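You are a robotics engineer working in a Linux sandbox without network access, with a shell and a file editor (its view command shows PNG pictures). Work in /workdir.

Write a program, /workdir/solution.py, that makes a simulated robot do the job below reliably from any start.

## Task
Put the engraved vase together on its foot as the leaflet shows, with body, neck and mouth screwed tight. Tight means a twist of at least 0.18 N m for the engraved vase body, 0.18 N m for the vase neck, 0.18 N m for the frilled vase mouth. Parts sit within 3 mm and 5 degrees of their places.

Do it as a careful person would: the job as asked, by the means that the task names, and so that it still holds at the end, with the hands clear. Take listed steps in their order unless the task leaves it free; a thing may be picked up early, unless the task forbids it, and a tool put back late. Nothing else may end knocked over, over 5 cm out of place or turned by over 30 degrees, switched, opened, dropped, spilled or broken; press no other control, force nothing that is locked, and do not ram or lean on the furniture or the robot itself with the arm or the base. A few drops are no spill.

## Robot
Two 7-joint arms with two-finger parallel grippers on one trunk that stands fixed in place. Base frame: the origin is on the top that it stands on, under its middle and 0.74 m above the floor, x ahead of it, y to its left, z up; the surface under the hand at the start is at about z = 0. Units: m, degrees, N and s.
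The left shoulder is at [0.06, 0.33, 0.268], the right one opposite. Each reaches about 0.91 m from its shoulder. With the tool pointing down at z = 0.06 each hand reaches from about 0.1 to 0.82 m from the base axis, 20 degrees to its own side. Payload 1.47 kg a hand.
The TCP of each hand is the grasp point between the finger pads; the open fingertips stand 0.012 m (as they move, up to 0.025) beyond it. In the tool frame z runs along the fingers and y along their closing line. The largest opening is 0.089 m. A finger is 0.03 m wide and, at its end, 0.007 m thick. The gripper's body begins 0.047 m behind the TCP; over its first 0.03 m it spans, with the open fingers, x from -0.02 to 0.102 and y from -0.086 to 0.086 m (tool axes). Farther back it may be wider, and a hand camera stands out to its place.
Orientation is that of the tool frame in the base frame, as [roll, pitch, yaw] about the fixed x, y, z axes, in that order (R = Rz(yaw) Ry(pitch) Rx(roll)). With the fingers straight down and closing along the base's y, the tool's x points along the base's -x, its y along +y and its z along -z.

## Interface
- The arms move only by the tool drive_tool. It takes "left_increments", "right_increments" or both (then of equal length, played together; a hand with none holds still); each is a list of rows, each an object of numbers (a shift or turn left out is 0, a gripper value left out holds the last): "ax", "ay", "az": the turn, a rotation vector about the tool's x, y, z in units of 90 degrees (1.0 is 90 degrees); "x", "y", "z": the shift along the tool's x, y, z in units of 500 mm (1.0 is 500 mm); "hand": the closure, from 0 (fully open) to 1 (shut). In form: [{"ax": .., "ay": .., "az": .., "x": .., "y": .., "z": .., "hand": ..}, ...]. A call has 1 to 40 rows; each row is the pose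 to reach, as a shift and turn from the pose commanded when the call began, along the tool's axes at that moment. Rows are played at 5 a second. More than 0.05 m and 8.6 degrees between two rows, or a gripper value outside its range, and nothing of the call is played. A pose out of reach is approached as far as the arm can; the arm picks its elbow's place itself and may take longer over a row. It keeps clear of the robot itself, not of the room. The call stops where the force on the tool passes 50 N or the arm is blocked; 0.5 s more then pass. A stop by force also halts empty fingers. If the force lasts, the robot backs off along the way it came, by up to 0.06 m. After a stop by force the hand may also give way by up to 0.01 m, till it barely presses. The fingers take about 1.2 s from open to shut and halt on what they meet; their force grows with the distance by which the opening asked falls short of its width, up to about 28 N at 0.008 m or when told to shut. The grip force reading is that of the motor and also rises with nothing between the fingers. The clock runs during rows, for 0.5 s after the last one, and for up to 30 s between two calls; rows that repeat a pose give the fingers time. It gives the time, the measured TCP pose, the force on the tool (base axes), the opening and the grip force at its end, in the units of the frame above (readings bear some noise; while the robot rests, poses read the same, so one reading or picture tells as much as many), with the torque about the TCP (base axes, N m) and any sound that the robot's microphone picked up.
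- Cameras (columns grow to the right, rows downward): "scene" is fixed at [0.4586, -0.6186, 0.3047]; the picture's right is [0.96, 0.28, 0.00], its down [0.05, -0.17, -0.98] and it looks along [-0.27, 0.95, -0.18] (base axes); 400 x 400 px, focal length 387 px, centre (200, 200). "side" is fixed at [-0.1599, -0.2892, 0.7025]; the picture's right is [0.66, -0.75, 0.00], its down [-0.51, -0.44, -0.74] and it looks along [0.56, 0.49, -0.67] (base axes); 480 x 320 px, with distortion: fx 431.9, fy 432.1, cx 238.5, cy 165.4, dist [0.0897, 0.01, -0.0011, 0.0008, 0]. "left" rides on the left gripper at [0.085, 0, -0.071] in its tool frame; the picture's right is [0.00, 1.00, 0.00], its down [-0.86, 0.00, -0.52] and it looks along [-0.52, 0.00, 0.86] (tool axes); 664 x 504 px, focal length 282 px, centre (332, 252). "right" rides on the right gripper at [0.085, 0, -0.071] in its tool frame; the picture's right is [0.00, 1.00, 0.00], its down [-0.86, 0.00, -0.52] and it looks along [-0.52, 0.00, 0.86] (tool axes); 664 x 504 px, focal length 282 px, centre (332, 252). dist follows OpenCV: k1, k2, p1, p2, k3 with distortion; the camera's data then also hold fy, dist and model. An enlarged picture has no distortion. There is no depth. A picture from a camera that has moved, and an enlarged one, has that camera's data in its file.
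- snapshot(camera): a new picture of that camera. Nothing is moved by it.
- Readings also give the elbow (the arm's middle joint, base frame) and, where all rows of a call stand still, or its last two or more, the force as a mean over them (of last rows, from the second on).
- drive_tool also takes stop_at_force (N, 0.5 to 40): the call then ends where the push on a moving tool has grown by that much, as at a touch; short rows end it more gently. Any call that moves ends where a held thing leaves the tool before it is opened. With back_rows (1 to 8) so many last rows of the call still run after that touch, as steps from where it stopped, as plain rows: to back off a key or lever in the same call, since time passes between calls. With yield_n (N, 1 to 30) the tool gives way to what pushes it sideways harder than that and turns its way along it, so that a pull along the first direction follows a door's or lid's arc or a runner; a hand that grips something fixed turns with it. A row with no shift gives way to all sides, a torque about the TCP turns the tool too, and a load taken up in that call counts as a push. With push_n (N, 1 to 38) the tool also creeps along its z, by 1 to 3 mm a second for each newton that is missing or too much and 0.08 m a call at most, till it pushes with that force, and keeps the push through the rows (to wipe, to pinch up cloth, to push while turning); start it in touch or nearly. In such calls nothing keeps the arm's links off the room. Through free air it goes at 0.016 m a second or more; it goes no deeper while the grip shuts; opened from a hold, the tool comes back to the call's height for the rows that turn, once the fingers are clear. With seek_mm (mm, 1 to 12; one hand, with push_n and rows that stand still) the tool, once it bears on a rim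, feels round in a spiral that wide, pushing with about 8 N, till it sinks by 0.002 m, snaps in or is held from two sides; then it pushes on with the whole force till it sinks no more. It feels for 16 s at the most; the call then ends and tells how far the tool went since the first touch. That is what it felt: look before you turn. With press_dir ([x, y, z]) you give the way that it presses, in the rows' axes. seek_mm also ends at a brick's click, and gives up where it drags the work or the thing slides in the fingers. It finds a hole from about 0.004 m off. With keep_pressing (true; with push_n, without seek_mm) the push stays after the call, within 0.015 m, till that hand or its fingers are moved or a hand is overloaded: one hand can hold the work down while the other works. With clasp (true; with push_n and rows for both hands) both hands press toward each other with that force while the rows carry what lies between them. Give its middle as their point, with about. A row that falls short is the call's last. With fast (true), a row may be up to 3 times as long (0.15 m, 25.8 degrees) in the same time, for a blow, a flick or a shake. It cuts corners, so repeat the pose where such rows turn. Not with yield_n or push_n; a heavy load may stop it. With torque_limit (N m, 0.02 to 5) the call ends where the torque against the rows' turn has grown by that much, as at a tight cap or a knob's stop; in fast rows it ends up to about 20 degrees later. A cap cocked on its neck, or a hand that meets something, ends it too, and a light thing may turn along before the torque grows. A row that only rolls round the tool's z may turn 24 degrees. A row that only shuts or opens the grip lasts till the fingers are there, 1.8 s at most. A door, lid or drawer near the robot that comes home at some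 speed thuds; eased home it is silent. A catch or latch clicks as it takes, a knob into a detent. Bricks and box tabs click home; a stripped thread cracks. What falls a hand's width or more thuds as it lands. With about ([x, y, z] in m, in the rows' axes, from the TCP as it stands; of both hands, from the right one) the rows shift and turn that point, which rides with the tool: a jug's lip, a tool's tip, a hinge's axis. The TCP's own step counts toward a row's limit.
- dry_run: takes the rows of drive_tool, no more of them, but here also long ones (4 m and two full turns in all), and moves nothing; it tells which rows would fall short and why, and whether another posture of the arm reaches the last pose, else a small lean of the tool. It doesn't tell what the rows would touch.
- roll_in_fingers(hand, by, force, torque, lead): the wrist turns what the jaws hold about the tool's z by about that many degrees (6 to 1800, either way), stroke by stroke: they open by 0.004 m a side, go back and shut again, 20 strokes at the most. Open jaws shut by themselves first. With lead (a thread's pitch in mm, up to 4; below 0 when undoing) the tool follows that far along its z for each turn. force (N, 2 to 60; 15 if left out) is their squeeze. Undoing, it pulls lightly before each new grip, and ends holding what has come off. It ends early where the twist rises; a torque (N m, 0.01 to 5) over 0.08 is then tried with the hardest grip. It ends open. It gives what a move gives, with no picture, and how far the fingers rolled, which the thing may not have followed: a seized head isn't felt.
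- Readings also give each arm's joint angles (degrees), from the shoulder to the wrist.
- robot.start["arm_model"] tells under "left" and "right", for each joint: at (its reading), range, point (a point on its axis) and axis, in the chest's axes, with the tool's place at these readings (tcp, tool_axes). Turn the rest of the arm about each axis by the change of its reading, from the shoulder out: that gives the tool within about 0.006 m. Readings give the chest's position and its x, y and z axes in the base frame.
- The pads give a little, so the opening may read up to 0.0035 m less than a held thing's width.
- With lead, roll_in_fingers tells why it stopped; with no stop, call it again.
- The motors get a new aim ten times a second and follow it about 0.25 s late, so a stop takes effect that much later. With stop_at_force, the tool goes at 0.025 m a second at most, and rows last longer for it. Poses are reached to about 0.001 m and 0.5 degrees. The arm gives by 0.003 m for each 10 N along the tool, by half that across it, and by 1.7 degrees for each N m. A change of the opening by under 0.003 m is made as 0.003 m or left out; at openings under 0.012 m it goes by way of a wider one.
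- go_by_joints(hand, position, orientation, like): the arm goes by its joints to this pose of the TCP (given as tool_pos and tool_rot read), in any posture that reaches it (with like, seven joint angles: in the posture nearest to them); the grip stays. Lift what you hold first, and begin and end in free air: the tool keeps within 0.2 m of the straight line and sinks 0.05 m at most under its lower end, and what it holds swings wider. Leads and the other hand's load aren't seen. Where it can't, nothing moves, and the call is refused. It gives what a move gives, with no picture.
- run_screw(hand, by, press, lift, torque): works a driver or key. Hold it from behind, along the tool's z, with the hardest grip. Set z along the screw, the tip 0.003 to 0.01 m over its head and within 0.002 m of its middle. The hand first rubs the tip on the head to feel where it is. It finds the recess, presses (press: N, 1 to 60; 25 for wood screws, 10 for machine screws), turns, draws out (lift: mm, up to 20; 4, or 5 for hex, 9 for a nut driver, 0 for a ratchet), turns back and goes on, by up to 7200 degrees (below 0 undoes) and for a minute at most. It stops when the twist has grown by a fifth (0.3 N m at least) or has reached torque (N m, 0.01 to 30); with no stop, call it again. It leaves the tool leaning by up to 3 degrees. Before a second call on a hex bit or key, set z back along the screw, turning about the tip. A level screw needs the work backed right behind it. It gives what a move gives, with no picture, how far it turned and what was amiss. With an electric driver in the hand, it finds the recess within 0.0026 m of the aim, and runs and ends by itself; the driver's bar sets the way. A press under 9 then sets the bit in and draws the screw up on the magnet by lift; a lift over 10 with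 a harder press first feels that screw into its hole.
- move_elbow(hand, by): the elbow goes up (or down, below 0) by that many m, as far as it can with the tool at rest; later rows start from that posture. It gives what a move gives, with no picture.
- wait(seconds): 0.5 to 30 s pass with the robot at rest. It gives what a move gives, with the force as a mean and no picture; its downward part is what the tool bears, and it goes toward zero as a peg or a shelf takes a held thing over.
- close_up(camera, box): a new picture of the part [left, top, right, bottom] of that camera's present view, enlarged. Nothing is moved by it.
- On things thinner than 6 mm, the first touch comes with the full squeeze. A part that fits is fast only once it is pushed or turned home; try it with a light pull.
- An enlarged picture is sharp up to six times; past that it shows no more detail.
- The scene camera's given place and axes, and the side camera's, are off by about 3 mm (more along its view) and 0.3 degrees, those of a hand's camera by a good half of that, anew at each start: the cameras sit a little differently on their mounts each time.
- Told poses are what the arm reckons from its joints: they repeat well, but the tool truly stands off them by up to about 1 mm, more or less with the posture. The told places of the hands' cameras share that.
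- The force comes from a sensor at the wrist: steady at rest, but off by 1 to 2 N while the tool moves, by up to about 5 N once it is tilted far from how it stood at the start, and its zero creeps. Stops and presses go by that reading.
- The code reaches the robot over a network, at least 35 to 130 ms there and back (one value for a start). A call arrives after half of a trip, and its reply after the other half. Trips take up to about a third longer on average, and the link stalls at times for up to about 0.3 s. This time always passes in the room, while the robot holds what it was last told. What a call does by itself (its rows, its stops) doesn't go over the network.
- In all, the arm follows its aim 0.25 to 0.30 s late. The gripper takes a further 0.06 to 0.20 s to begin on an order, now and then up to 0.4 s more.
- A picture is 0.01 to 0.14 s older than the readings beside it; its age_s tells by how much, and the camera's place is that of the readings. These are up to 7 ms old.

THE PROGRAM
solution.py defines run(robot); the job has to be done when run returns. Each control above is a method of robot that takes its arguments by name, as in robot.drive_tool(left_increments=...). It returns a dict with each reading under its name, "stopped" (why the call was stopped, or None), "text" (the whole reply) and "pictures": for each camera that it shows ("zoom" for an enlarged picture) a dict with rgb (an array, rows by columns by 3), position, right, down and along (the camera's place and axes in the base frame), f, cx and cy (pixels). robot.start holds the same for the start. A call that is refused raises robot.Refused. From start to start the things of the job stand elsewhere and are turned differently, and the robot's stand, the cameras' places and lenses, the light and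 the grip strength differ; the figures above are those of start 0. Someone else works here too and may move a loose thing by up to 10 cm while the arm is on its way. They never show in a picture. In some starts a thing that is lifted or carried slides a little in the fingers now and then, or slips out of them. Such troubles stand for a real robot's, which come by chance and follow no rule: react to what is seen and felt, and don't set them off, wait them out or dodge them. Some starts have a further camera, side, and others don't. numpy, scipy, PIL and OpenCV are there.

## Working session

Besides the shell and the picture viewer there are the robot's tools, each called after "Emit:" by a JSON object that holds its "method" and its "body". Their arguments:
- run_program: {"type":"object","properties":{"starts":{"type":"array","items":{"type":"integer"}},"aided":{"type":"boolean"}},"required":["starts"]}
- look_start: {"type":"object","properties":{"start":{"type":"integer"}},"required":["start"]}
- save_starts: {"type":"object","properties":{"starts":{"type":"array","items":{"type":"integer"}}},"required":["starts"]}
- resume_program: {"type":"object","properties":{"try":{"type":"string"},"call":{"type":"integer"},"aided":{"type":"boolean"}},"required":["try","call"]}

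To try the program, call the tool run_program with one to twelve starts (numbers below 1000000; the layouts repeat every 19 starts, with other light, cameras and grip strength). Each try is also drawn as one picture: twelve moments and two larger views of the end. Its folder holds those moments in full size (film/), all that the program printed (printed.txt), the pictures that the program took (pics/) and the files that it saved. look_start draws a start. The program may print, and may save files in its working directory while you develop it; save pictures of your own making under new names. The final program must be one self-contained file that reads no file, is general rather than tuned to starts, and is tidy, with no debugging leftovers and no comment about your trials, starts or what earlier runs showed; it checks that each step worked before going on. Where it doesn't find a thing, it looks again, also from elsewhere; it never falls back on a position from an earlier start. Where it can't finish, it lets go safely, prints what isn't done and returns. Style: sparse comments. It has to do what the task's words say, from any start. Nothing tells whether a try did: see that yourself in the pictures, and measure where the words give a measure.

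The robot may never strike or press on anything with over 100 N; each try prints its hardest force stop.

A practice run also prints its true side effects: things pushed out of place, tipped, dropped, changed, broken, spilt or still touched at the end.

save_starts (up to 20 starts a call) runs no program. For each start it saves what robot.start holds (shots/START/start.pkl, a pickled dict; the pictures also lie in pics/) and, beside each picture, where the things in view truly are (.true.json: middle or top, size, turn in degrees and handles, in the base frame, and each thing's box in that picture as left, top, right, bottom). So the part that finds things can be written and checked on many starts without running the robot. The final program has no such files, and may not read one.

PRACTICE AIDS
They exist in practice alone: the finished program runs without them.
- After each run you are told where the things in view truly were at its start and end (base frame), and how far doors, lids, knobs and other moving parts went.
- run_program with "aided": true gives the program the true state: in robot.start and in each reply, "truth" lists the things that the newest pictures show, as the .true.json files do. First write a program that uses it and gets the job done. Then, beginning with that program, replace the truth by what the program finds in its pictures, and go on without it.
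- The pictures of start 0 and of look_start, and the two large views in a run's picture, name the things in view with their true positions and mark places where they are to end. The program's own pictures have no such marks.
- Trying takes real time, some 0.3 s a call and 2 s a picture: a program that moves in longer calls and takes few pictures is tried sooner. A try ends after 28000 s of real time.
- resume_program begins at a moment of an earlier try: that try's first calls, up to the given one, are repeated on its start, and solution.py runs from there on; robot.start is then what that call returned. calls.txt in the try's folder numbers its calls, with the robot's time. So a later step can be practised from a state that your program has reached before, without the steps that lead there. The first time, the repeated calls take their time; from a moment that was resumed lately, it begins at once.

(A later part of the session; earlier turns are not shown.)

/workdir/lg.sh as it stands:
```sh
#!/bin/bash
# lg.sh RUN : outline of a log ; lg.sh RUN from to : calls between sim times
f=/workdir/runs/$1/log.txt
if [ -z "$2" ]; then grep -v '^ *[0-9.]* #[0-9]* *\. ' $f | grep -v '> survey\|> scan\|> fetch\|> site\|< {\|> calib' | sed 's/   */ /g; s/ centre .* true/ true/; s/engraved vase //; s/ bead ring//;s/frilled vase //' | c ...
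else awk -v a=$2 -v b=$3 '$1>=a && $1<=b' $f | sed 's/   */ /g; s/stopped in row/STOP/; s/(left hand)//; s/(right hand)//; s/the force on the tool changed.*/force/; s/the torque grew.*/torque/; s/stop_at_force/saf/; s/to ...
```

```bash
cd /workdir && ls runs | tail -10 && ./lg.sh 019_start0 | head -120
```

```text
013_start1
014_start1
015_start1
016_start1
017_start1
018_start0
018_start4
019_start0
019_start4
019_start8
 0.0 #0 > look_round vase foot
 38.7 #17 [1] look_at reeded ([278.6 194.2 2.6] [-0. 0.003 1. ]) [0.88] true ([0.276, 0.194, 0.005], 73.0, 0) 
 52.6 #32 < [-0.4 -0.5 2.4] [-0.02 -0.05 -0.06]
 64.4 #39 [2] look_at reeded ([275.5 193. 0.6] [ 0.001 -0.001 1. ]) [0.87] true ([0.276, 0.194, 0.005], 73.0, 0) 
 81.3 #54 < [-0.9 -0.2 0. ] [ 0.23 0. -0.01]
 81.3 #54 > put_on wide
 81.3 #54 > shift wide 
 81.3 #54 > pick right wide 
 90.7 #58 [3] look_at wide ([121.4 246.4 -0. ] [-0.003 0.003 1. ]) [0.8] true ([0.121, 0.248, 0.006], 90.0, 0) 
 98.5 #64 [4] look_in_hand wide ([136.1 232.8 46. ] [-0.002 0.005 1. ]) [0.87, 0.87, 0.87] true ([0.136, 0.234, 0.051], 90.0, 0) in hand ([12. -1. 26.5] [-0.506 -0.002 -0
 98.5 #64 > put_down right 
 100.8 #66 [5] look_in_hand wide ([181.2 121.1 60.6] [ 0.004 -0.003 1. ]) [0.9, 0.91, 0.91] true ([0.181, 0.123, 0.066], 160.0, 0) in hand ([12. -1. 26.5] [-0.505 -0.001 
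 111.3 #72 > pick right wide 
 113.9 #75 [6] look_at wide ([150.2 102.8 0.3] [-0.001 -0.001 1. ]) [0.81] true ([0.15, 0.105, 0.006], 160.0, 0) 
 114.9 #77 [7] look_at wide ([150.3 103. 0.3] [-0.001 -0.001 1. ]) [0.8] true ([0.15, 0.105, 0.006], 160.0, 0) 
 122.4 #83 [8] look_in_hand wide ([151.3 103.1 60.7] [-0.001 -0. 1. ]) [0.87, 0.88, 0.88] true ([0.151, 0.105, 0.066], 160.0, 0) in hand ([ 1.7 -1. 24.1] [-0.01 0.001 -1.
 125.6 #84 > lower_on_stud right
 129.5 #88 [9] look_down vase foot ([256.2 -68.2 0.8] [0.002 0.001 1. ]) [0.64, 0.64, 0.64] true ([0.256, -0.067, 0.019], 98.0, 0) 
 129.5 #89 [10] look_in_hand wide ([255.4 -68.9 89. ] [0.015 0.003 1. ]) [0.81, 0.81, 0.81] true ([0.255, -0.067, 0.094], -71.0, 1) in hand ([ 1.6 -1.1 24.1] [-0.014 0.00
 146.5 #99 [11] look_down wide ([255. -68.1 16.6] [ 0.005 -0.003 1. ]) [0.63, 0.63, 0.63] true ([0.255, -0.067, 0.022], -71.0, 0) 
 146.5 #99 > put_on body
 146.5 #99 > shift body 
 146.5 #99 > pick right body 
 153.7 #103 [12] look_at body ([480.2 252.2 16.7] [-0.818 -0.568 0.095]) [0.68] true ([0.416, 0.21, 0.025], 34.0, 85) 
 155.0 #105 [13] look_at body ([480.3 252.3 16.7] [-0.818 -0.568 0.093]) [0.69] true ([0.416, 0.21, 0.025], 34.0, 85) 
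 163.5 #111 [14] look_in_hand body ([466.4 242. 73.4] [-0.818 -0.568 0.096]) [0.88, 0.88, 0.88] true ([0.403, 0.199, 0.081], 32.0, 85) in hand ([52.3 -0.9 40. ] [-0.864 -
 163.5 #111 > put_down right 
 167.8 #114 [15] look_in_hand body ([223.1 102.8 37.7] [-0.009 -0.003 1. ]) [0.71, 0.77, 0.77] true ([0.223, 0.104, 0.115], 0.0, 1) in hand ([49.6 -1. 40.1] [-0.866 -0.00
 178.6 #120 > pick right body 
 183.0 #124 [16] look_at body ([164.9 103.2 -0.9] [-0.007 -0.006 1. ]) [0.42] true ([0.165, 0.105, 0.078], 0.0, 0) 
 184.2 #126 [17] look_at body ([164.8 103.3 -0.5] [-0.002 0.002 1. ]) [0.45] true ([0.165, 0.105, 0.078], 0.0, 0) 
 192.3 #132 [18] look_in_hand body ([165. 103. 58.8] [-0.003 -0.007 1. ]) [0.56, 0.63, 0.61] true ([0.165, 0.105, 0.138], 0.0, 0) in hand ([ 0.6 -2.3 118.6] [-0.005 0.01 
 195.8 #133 > lower_on_stud right
 200.0 #137 [19] look_down vase ([255.9 -67.9 0.8] [-0.004 -0.003 1. ]) [0.43, 0.43, 0.43] true ([0.256, -0.067, 0.019], 98.0, 0) 
 200.0 #138 [20] look_in_hand body ([256.4 -74.9 86. ] [-0.002 0.049 0.999]) [0.58, 0.58, 0.61] true ([0.255, -0.07, 0.165], 134.0, 3) in hand ([ 1. -6.4 118.6] [-0.013 0
 219.4 #149 [21] look_down body ([258.4 -71.4 30.5] [-0. 0.001 1. ]) [0.54, 0.35, 0.54] true ([0.258, -0.07, 0.109], -126.0, 0) 
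 219.4 #149 > tighten body
 235.9 #158 [22] look_down body ([258.9 -70.7 31.2] [-0.002 0.001 1. ]) [0.31, 0.32, 0.39] true ([0.258, -0.07, 0.109], -126.0, 0) 
 235.9 #158 > screw_home left body ([258.9 -70.7 31.2] [-0.002 0.001 1. ])
 303.4 #204 > draw_tight left 0.0
 345.7 #231 > draw_tight left 0.01
 368.0 #239 > draw_tight left 0.01
 392.0 #263 > draw_tight left 0.0
 413.2 #271 > draw_tight left 0.0
 435.9 #294 > draw_tight left 0.02
 451.6 #301 > draw_tight left 0.02
 484.8 #324 > draw_tight left 0.0
 492.3 #331 > draw_tight left 0.0
 523.5 #355 > draw_tight left 0.01
 538.0 #362 > draw_tight left 0.01
 560.1 #371 < screw_home 0.03
 562.4 #373 !! tighten Trouble('the body took a twist of only 0.03 N m') 
 562.4 #373 > recover body the engraved vase body took a twist of only 0.03 N m
 564.7 #379 > tighten body
 574.0 #385 [23] look_down body ([264.8 -71.2 27.8] [-0.003 0.001 1. ]) [0.41, 0.41, 0.41] true ([0.264, -0.07, 0.105], -53.0, 0) 
 574.0 #385 > screw_home left body ([264.8 -71.2 27.8] [-0.003 0.001 1. ])
 592.0 #400 > draw_tight left 0.01
 608.3 #408 > draw_tight left 0.01
 632.5 #433 > draw_tight left 0.01
 651.6 #441 > draw_tight left 0.01
 674.3 #464 > draw_tight left 0.0
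 720.0 #490 > draw_tight left 0.01
 746.9 #498 > draw_tight left 0.01
 770.1 #521 > draw_tight left 0.0
 787.5 #529 > draw_tight left 0.0
 811.5 #553 > draw_tight left -0.01
 833.3 #561 > draw_tight left -0.01
 841.5 #569 < screw_home 0.05
 843.8 #571 !! tighten Trouble('the body took a twist of only 0.05 N m') 
 843.8 #571 > recover body the engraved vase body took a twist of only 0.05 N m
 845.7 #576 > tighten body
 866.2 #586 [24] look_down body ([266.5 -74.3 27.2] [0. 0.002 1. ]) [0.44, 0.44, 0.44] true ([0.266, -0.073, 0.105], -176.0, 0) 
 866.2 #586 > screw_home right body ([266.5 -74.3 27.2] [0. 0.002 1. ])
 883.4 #600 > draw_tight right 0.0
 924.3 #623 > draw_tight right -0.01
 944.2 #631 > draw_tight right -0.01
 965.0 #652 > draw_tight right 0.0
 1011.0 #675 > draw_tight right -0.01
 1024.4 #682 > draw_tight right -0.01
 1056.7 #705 > draw_tight right 0.0
 1101.3 #730 > draw_tight right 0.0
 1125.8 #738 > draw_tight right 0.0
 1134.0 #746 < screw_home 0.04
 1136.3 #748 !! tighten Trouble('the body took a twist of only 0.04 N m') 
 1136.3 #748 > recover body the engraved vase body took a twist of only 0.04 N m
 1145.0 #753 > tighten body
 1160.0 #762 [25] look_down body ([270.1 -73. 26.7] [0. 0.002 1. ]) [0.5, 0.5, 0.5] true ([0.27, -0.071, 0.105], -19.0, 0) 
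 1160.0 #762 > screw_home right body ([270.1 -73. 26.7] [0. 0.002 1. ])
 1177.3 #776 > draw_tight right -0.01
 1185.4 #783 > draw_tight right -0.01
 1217.7 #806 > draw_tight right -0.01
 1257.4 #830 > draw_tight right -0.01
 1278.3 #838 > draw_tight right -0.01
 1299.4 #859 > draw_tight right -0.01
 1320.3 #867 > draw_tight right -0.01
 1341.8 #889 > draw_tight right 0.0
 1359.8 #897 > draw_tight right 0.0
 1381.1 #918 > draw_tight right -0.02
 1398.4 #926 > draw_tight right -0.02
 1415.9 #943 < screw_home 0.08
 1418.2 #945 !! tighten Trouble('the body took a twist of only 0.08 N m') 
 1418.2 #945 > recover body the engraved vase body took a twist of only 0.08 N m
 1426.9 #952 > tighten body
 1442.4 #961 [26] look_down body ([272.3 -71.2 26.8] [-0. 0.003 1. ]) [0.48, 0.47, 0.48] true ([0.272, -0.069, 0.105], -77.0, 0) 
 1442.4 #961 > screw_home right body ([272.3 -71.2 26.8] [-0. 0.003 1. ])
 1461.3 #977 > draw_tight right 0.0
 1479.9 #985 > draw_tight right 0.0
 1500.3 #1007 !! screw_home RuntimeError('dev time limit') Traceback (most recent call last):
 File "solution.py", line 1767, in g
 r = f(*a, **k); return r
 File "solution.py", line 1579, in screw_home
 if twist < 0.1 and arm.roll(80, 2, lead * 80, torque_limit=0.06)["stopped"]:
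 ~~~~~~~~^^^^^^^^^^^^^^^^^^^^^^^^^^^^^^^^^^^^^
 File "solution.py", line 600, in roll
 return self.drive(self.rows((0, 0, advance), (0, 0, degrees), swing=swing), **options)
 ~~~~~~~~~~^^^^^^^^^^^^^^^^^^^^^^^^^^^^^^^^^^^^^^^^^^^^^^^^^^^^^^^^^^^^^^^^^^^^^
 File "solution.py", line 588, in drive
 return self.cell.call("drive_tool", **{f"{self.name}_increments": rows}, **options)
 ~~~~~~~~~~~~~~^^^^^^^^^^^^^^^^^^^^^^^^^^^^^^^^^^^^^^^^^^^^^^^^^^^^^^^^^^^^^^
 File "solution.py", line 1737, in _logged
```

```bash
cd /workdir && wc -l src/* && cat src/i_build.py
```

```text
   69 src/a_geom.py
  174 src/b_parts.py
  119 src/c_kin.py
  278 src/d_arm.py
  212 src/e_view.py
   61 src/f_eye.py
  160 src/g_find.py
  272 src/h_hand.py
  345 src/i_build.py
 1690 total


# ---------------------------------------------------------------- putting together

TIGHT, ENOUGH = 0.28, 0.22  # N m: the twist aimed at, and the least that is accepted
STROKE = 130  # degrees of wrist roll to either side
# For tightening: the TCP's height over the part's underside, the part's width, and the push (N).
# The body is pushed by the palm on its rod, so that the table holds the foot; the neck on its flare.
FIRM_GRIP = {BODY: (0.111, 0.0574, 30), NECK: (0.0295, 0.031, 14), MOUTH: (0.045, 0.0584, 0)}


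def over_vase(arm, spot, part, least=0.003):
    """The ways to wait over the vase, from where a part can be lowered onto its seat."""
    grip = Grip.from_above(part)
    low, high = (height + grip.pose.p[2] for height in (SEAT[part], TIP[part] + 0.05))
    return overhead(arm, spot, low, high, grip.opening, [arm.cell.room.vase, part], least)


def side_hold(spot, yaw, dip):
    R = frame(turn(heading(yaw + 90), dip) @ heading(yaw), UP)
    return spot + 0.098 * UP - 0.01 * R[:, 2], R


def side_holds(arm, spot, beside, skip, least=0.003):
    """The ways to hold the vase's body from the side, while the other arm is in the posture beside."""
    choices = [(yaw, dip) for yaw in range(0, 360, 15) for dip in (2, 10)]
    targets = [(*side_hold(spot, yaw, dip), dip / 20) for yaw, dip in choices]
    return [(cost, choices[i], q) for cost, i, q in arm.plan(targets, HOVER + 0.02, hand_balls(FULL), skip, least, beside)]


def team(cell, spot, part, skip, least=0.003):
    """The arm best placed to screw a part, its ways, and those of the other arm to hold the body; or None."""
    teams = []
    for arm in cell.arms.values():
        for way in over_vase(arm, spot, part, least)[:1]:
            holds = side_holds(arm.other, spot, way[2], skip, least)
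            if holds:
                teams.append((way[0] + holds[0][0], arm, [way], holds))
    return min(teams, key=lambda entry: entry[0])[1:] if teams else None


def good_site(cell, spot):
    gone = [part for part in PARTS if part not in (SMALL, MOUTH)]
    return (all(any(over_vase(arm, spot, part, least) for arm in cell.arms.values())
                for part, least in ((WIDE, 0.005), (BODY, 0.02))) and team(cell, spot, NECK, gone, 0.02))


def site_foot(cell):
    """Leaves the foot where both arms can work at it."""
    spot = cell.room.poses[FOOT].p
    if not good_site(cell, spot):
        spots = free_spots(cell, FOOT, spot, [[arm] for arm in cell.arms.values()])
        shift(cell, FOOT, [entry for entry in spots if good_site(cell, entry[0])])


def look_down(arm, shape, pose, height_error):
    """Measures an upright shape below the hand from two sides. Ends with the wrist wound back."""
    rims = shape.rims(pose)
    views = []
    for roll in (-STROKE + 110, -STROKE):
        arm.wind(roll)
        views.append(arm.eye.close(rims[rims[:, 2] > pose.p[2] + shape.height - 0.06], 0.012))
    screens = {view: [(arm.held, arm.in_hand.out_of(*view.tool))] for view in views if arm.held}
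    slides = [Sweep(view, pose.at(shape.height), 1800, 0.014).slide(shape, pose, screens.get(view, ())) for view in views]
    guesses = [found for found, _ in slides] + [Pose(np.mean([found.p for found, _ in slides], 0))]
    error = np.array([0.005, 0.005, height_error])
    return max((fit(views, shape, guess, near(guess, error, 0.2), 0.002, screens) for guess in guesses),
               key=lambda result: result[1])


def find_vase(arm):
    room = arm.cell.room
    pose, score = look_down(arm, room.vase, room.poses[room.vase], 0.001)
    if score < 0.3:
        raise VaseGone("the vase is not where it was")
    room.poses[room.vase] = room.vase.at_rest(pose.at(room.vase.height))
    return room.poses[room.vase]


def check_on_vase(arm, part, proud):
    """Sees that a part is on the vase, no more than proud (m) over its seat. Gives its pose."""
    room = arm.cell.room
    pose, score = look_down(arm, part, Pose(room.poses[room.vase].at(SEAT[part] + proud / 4)), 0.004)
    if score < 0.25 or not -0.004 < pose.p[2] - SEAT[part] < proud:
        raise Trouble(f"the {part.name} is not on its seat")
    room.poses[room.vase] = room.vase.at_rest(pose.at(part.height / 2))
    return pose


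def lower_on_stud(arm):
    """Slips the held part over the stud, till it rests on its seat or on the thread."""
    part = arm.held
    rest = SEAT[part] + PITCH.get(part, 0) * THREAD / 360
    for attempt in range(4):
        vase = find_vase(arm)
        look_in_hand(arm)
        waiting = arm.p
        p, R = tool_for(arm, Pose(vase.at(TIP[part] + 0.004)))
        arm.way_out = Grip.from_above(part).opening, 0.06
        arm.line(p + 0.01 * UP, R)
        arm.line(p, R)
        goal = p - (TIP[part] + 0.008 - rest) * UP
        push(arm, goal, 4)
        if attempt > 1 and arm.p[2] > goal[2] + 0.007:
            arm.drive(arm.rows((0, 0, 0)) * 3, push_n=5, seek_mm=3)
            push(arm, np.r_[arm.p[:2], goal[2]], 4)
        if arm.p[2] < goal[2] + 0.0065:
            return
        arm.line(np.r_[arm.p[:2], waiting[2]])
        arm.way_out = None
    raise Trouble(f"the {part.name} does not go onto the stud")


def put_on(cell, part):
    room = cell.room
    if part is WIDE and part in room.poses:
        room.built_up_to(FOOT)
        site_foot(cell)
    ways = {arm: over_vase(arm, room.poses[room.vase].p, part) for arm in cell.arms.values()}
    arm = by_cost(ways)[0][0]
    if part in room.poses:
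        room.built_up_to(PARTS[PARTS.index(part) - 1])
        arm = fetch(cell, part, [arm for arm in ways if ways[arm]] or [arm])
        arm.take_up(ways[arm])
        lower_on_stud(arm)
        arm.held = None
        room.built_up_to(part)
        if part in PITCH:
            arm.roll(2 * STROKE, 15, push_n=4, about=[*arm.in_hand.p[:2], 0])
            cell.turn_left = THREAD - 2 * STROKE
        arm.way_out = arm.way_out[0], room.vase.height + 0.045 - arm.p[2]
        arm.back_out()
    else:
        room.built_up_to(part)
        hover(arm, ways[arm])
    check_on_vase(arm, part, 0.006 if part in PITCH else 0.0025)


def hover(arm, ways):
    arm.jaws(FULL)
    arm.take_up(ways)


def hold_body(arm, ways):
    """Holds the vase's body from the side."""
    room = arm.cell.room
    vase = room.vase
    arm.jaws(FULL)
    choice = arm.take_up(ways, alone=False)
    pose = room.poses[vase]
    view = arm.eye.at(vase, pose)
    guess = Sweep(view, pose.at(0.1), 1800, 0.008).slide(vase, pose)[0]
    pose, score = fit([view], vase, guess, near(pose, 0.003, 0.2), 0.002)
    if score < 0.33:
        raise VaseGone("the vase is not where it was")
    p, R = side_hold(pose.at(0.1) * [1, 1, 0], *choice)
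    arm.way_out = FULL, HOVER + 0.02
    arm.line(p - 0.06 * R[:, 2], R)
    push(arm, p, 5, 0.005)
    if length(arm.p - p) > 0.003 or not 0.045 < arm.jaws(0.035) < 0.06:
        raise Trouble("the hand did not get hold of the vase's body")


def bear_down(arm, force, unloaded):
    """Presses straight down on the vase, keeping the tool from being bent aside."""
    p, R = arm.p, arm.R
    for _ in range(16):
        felt = np.array(arm.read("force")) - unloaded
        if felt[2] > force - 2:
            break
        aside = (p - arm.p + 0.0002 * felt) * [1, 1, 0]
        arm.line(arm.p + aside - min(0.0003 * (force - felt[2]), 0.002) * UP, R)


def take_hold(arm, part, pose, reach, width):
    """Grips a part on the vase with the wrist wound back. Gives the force and the twist felt before."""
    arm.wind(-STROKE)
    p = pose.at(reach)
    arm.line(np.r_[p[:2], arm.p[2]], align(arm.R[:, 2], -UP) @ arm.R, width=width + 0.018)
    arm.way_out = width + 0.018, arm.cell.room.vase.height + 0.045 - p[2]
    push(arm, p, 5, 0.004)
    unloaded = np.array(arm.read("force")), arm.read("wrist_torque")[2]
    if length(arm.p - p) > 0.004 or not -0.006 < arm.jaws(width - 0.012) - width < 0.008:
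        raise Trouble(f"the fingers missed the {part.name}")
    return unloaded


def ease_off(arm, unloaded):
    """Takes the push off the vase and lets go of it."""
    p, R = arm.p, arm.R
    for _ in range(12):
        felt = np.array(arm.read("force")) - unloaded
        if felt[2] < 4:
            break
        aside = (p - arm.p + 0.0002 * felt) * [1, 1, 0]
        arm.line(arm.p + aside + min(0.0003 * felt[2], 0.003) * UP, R)
    arm.jaws(arm.way_out[0])
    arm.line(arm.p + 0.004 * UP)
    return p


def draw_tight(arm, unloaded):
    """Turns on in small steps till the twist is there or grows no more, and gives it."""
    twists = [0.0]
    while twists[-1] < TIGHT and len(twists) < (16 if max(twists) > 0.08 else 7):
        arm.roll(np.clip(10 * (TIGHT - twists[-1]) + 0.6, 1.0, 2.0), 1.0)
        twists.append(arm.read("wrist_torque")[2] - unloaded)
    return twists[-1] if twists[-1] >= TIGHT else float(np.sort(twists)[-3])


def screw_home(arm, part, pose):
    """Runs a part down its thread, tightens it, and gives the twist reached."""
    cell, grip, lead = arm.cell, Grip.from_above(part), PITCH[part] / 360
    reach, width, force = FIRM_GRIP[part]

    def move_on(degrees, p):
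        cell.turn_left -= degrees
        return Pose(np.r_[p[:2], max(pose.p[2] - lead * degrees, SEAT[part] - 0.001)])

    spare = -30 if part is BODY else 90
    while cell.turn_left > spare + 5:
        unloaded = take_hold(arm, part, pose, grip.pose.p[2] - 0.003, grip.width)
        degrees = min(cell.turn_left - spare, 2 * STROKE)
        if part is BODY:
            arm.roll(degrees, 15, push_n=6)
        elif arm.roll(degrees, 15, lead * degrees, torque_limit=0.12)["stopped"]:
            cell.turn_left = 0
        pose = move_on(degrees, ease_off(arm, unloaded[0]))
    for _ in range(6):
        unloaded = take_hold(arm, part, pose, reach, width)
        bear_down(arm, force, unloaded[0])
        twist = 0.0
        for _ in range(3):
            if twist < 0.1 and arm.roll(80, 2, lead * 80, torque_limit=0.06)["stopped"]:
                twist = draw_tight(arm, unloaded[1])
        pose = move_on(240, ease_off(arm, unloaded[0]))
        if twist >= 0.1:
            break
    return twist


def tighten(cell, part):
    room = cell.room
    spot = room.poses[room.vase].p
    if part is BODY:
        arm, ways = by_cost({arm: over_vase(arm, spot, part) for arm in cell.arms.values()})[0]
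        hover(arm, ways)
    else:
        chosen = team(cell, spot, part, [room.vase])
        if not chosen:
            raise Trouble("the arms can't both get at the vase")
        arm, ways, holds = chosen
        hover(arm, ways)
        check_on_vase(arm, part, 0.006)
        hold_body(arm.other, holds)
    twist = screw_home(arm, part, check_on_vase(arm, part, 0.006))
    arm.back_out()
    arm.other.back_out()
    if twist < ENOUGH:
        raise Trouble(f"the {part.name} took a twist of only {twist:.2f} N m")
    check_on_vase(arm, part, 0.0025)


# ---------------------------------------------------------------- the job

def look_round(cell, _):
    wanted = [part for part in PARTS if part not in cell.room.poses]
    if wanted:
        survey(cell, wanted, wanted)
    if FOOT not in cell.room.poses:
        raise VaseGone("the vase foot was not found")
    for arm in cell.arms.values():
        calibrate(arm)


def lay_aside(arm):
    """Frees a hand that still holds a part."""
    part = arm.held
    try:
        put_down(arm, standing(free_spots(arm.cell, part, arm.p, [[arm]])))
    except Trouble:
        arm.back_out()
        if arm.held:
            spot = free_spots(arm.cell, part, arm.p, [[arm]])[0][0]
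            pose = arm.in_hand.out_of(arm.p, arm.R)
            arm.line(arm.p + (spot - pose.at(part.height / 2)) * [1, 1, 0])
            push(arm, arm.p - (part.rims(pose)[:, 2].min() + 0.01) * UP, 4, 0.003)
            arm.cell.room.poses[part], arm.held = part.at_rest(spot), None
            arm.way_out = FULL, HOVER
    arm.back_out()


def let_go(cell):
    for arm in sorted(cell.arms.values(), key=lambda arm: arm.R[2, 2]):
        arm.back_out()
        if arm.held:
            lay_aside(arm)


def recover(cell, part, step, trouble):
    """Frees the hands and finds out where things are now."""
    room = cell.room
    let_go(cell)
    loose = PARTS[PARTS.index(part) + (step is not put_on):]
    needed = [room.vase] * isinstance(trouble, VaseGone) + [part] * (step is put_on)
    if step is look_round:
        needed = loose
    found = survey(cell, loose + [room.vase] * (room.vase in needed or room.vase is FOOT), needed)
    if step is put_on and part not in found:
        room.poses.pop(part, None)


def persist(cell, step, part):
    """Tries a step again and again; gives what kept it from working, or None."""
    trouble = None
    for _ in range(8):
        try:
            if trouble:
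                recover(cell, part, step, trouble)
            elif step is put_on and part not in cell.room.poses:
                raise Trouble(f"the {part.name} has not been found yet")
            step(cell, part)
            return None
        except (Trouble, ArithmeticError, LookupError, ValueError, cv2.error) as error:
            trouble = error
            print(f"Trouble: {trouble}")
    return trouble


def run(robot):
    cell = Cell(robot)
    steps = [(look_round, FOOT, "find the parts")]
    for part in PARTS[1:]:
        steps.append((put_on, part, f"put on the {part.name}"))
        if part in PITCH:
            steps.append((tighten, part, f"screw the {part.name} tight"))
    while steps and not persist(cell, *steps[0][:2]):
        steps.pop(0)
    try:
        let_go(cell)
        for arm in cell.arms.values():
            arm.retire()
    except Trouble as trouble:
        print(f"Trouble: {trouble}")
    print("Not done: " + "; ".join(text for _, _, text in steps) if steps else "The vase is together and tight.")
```

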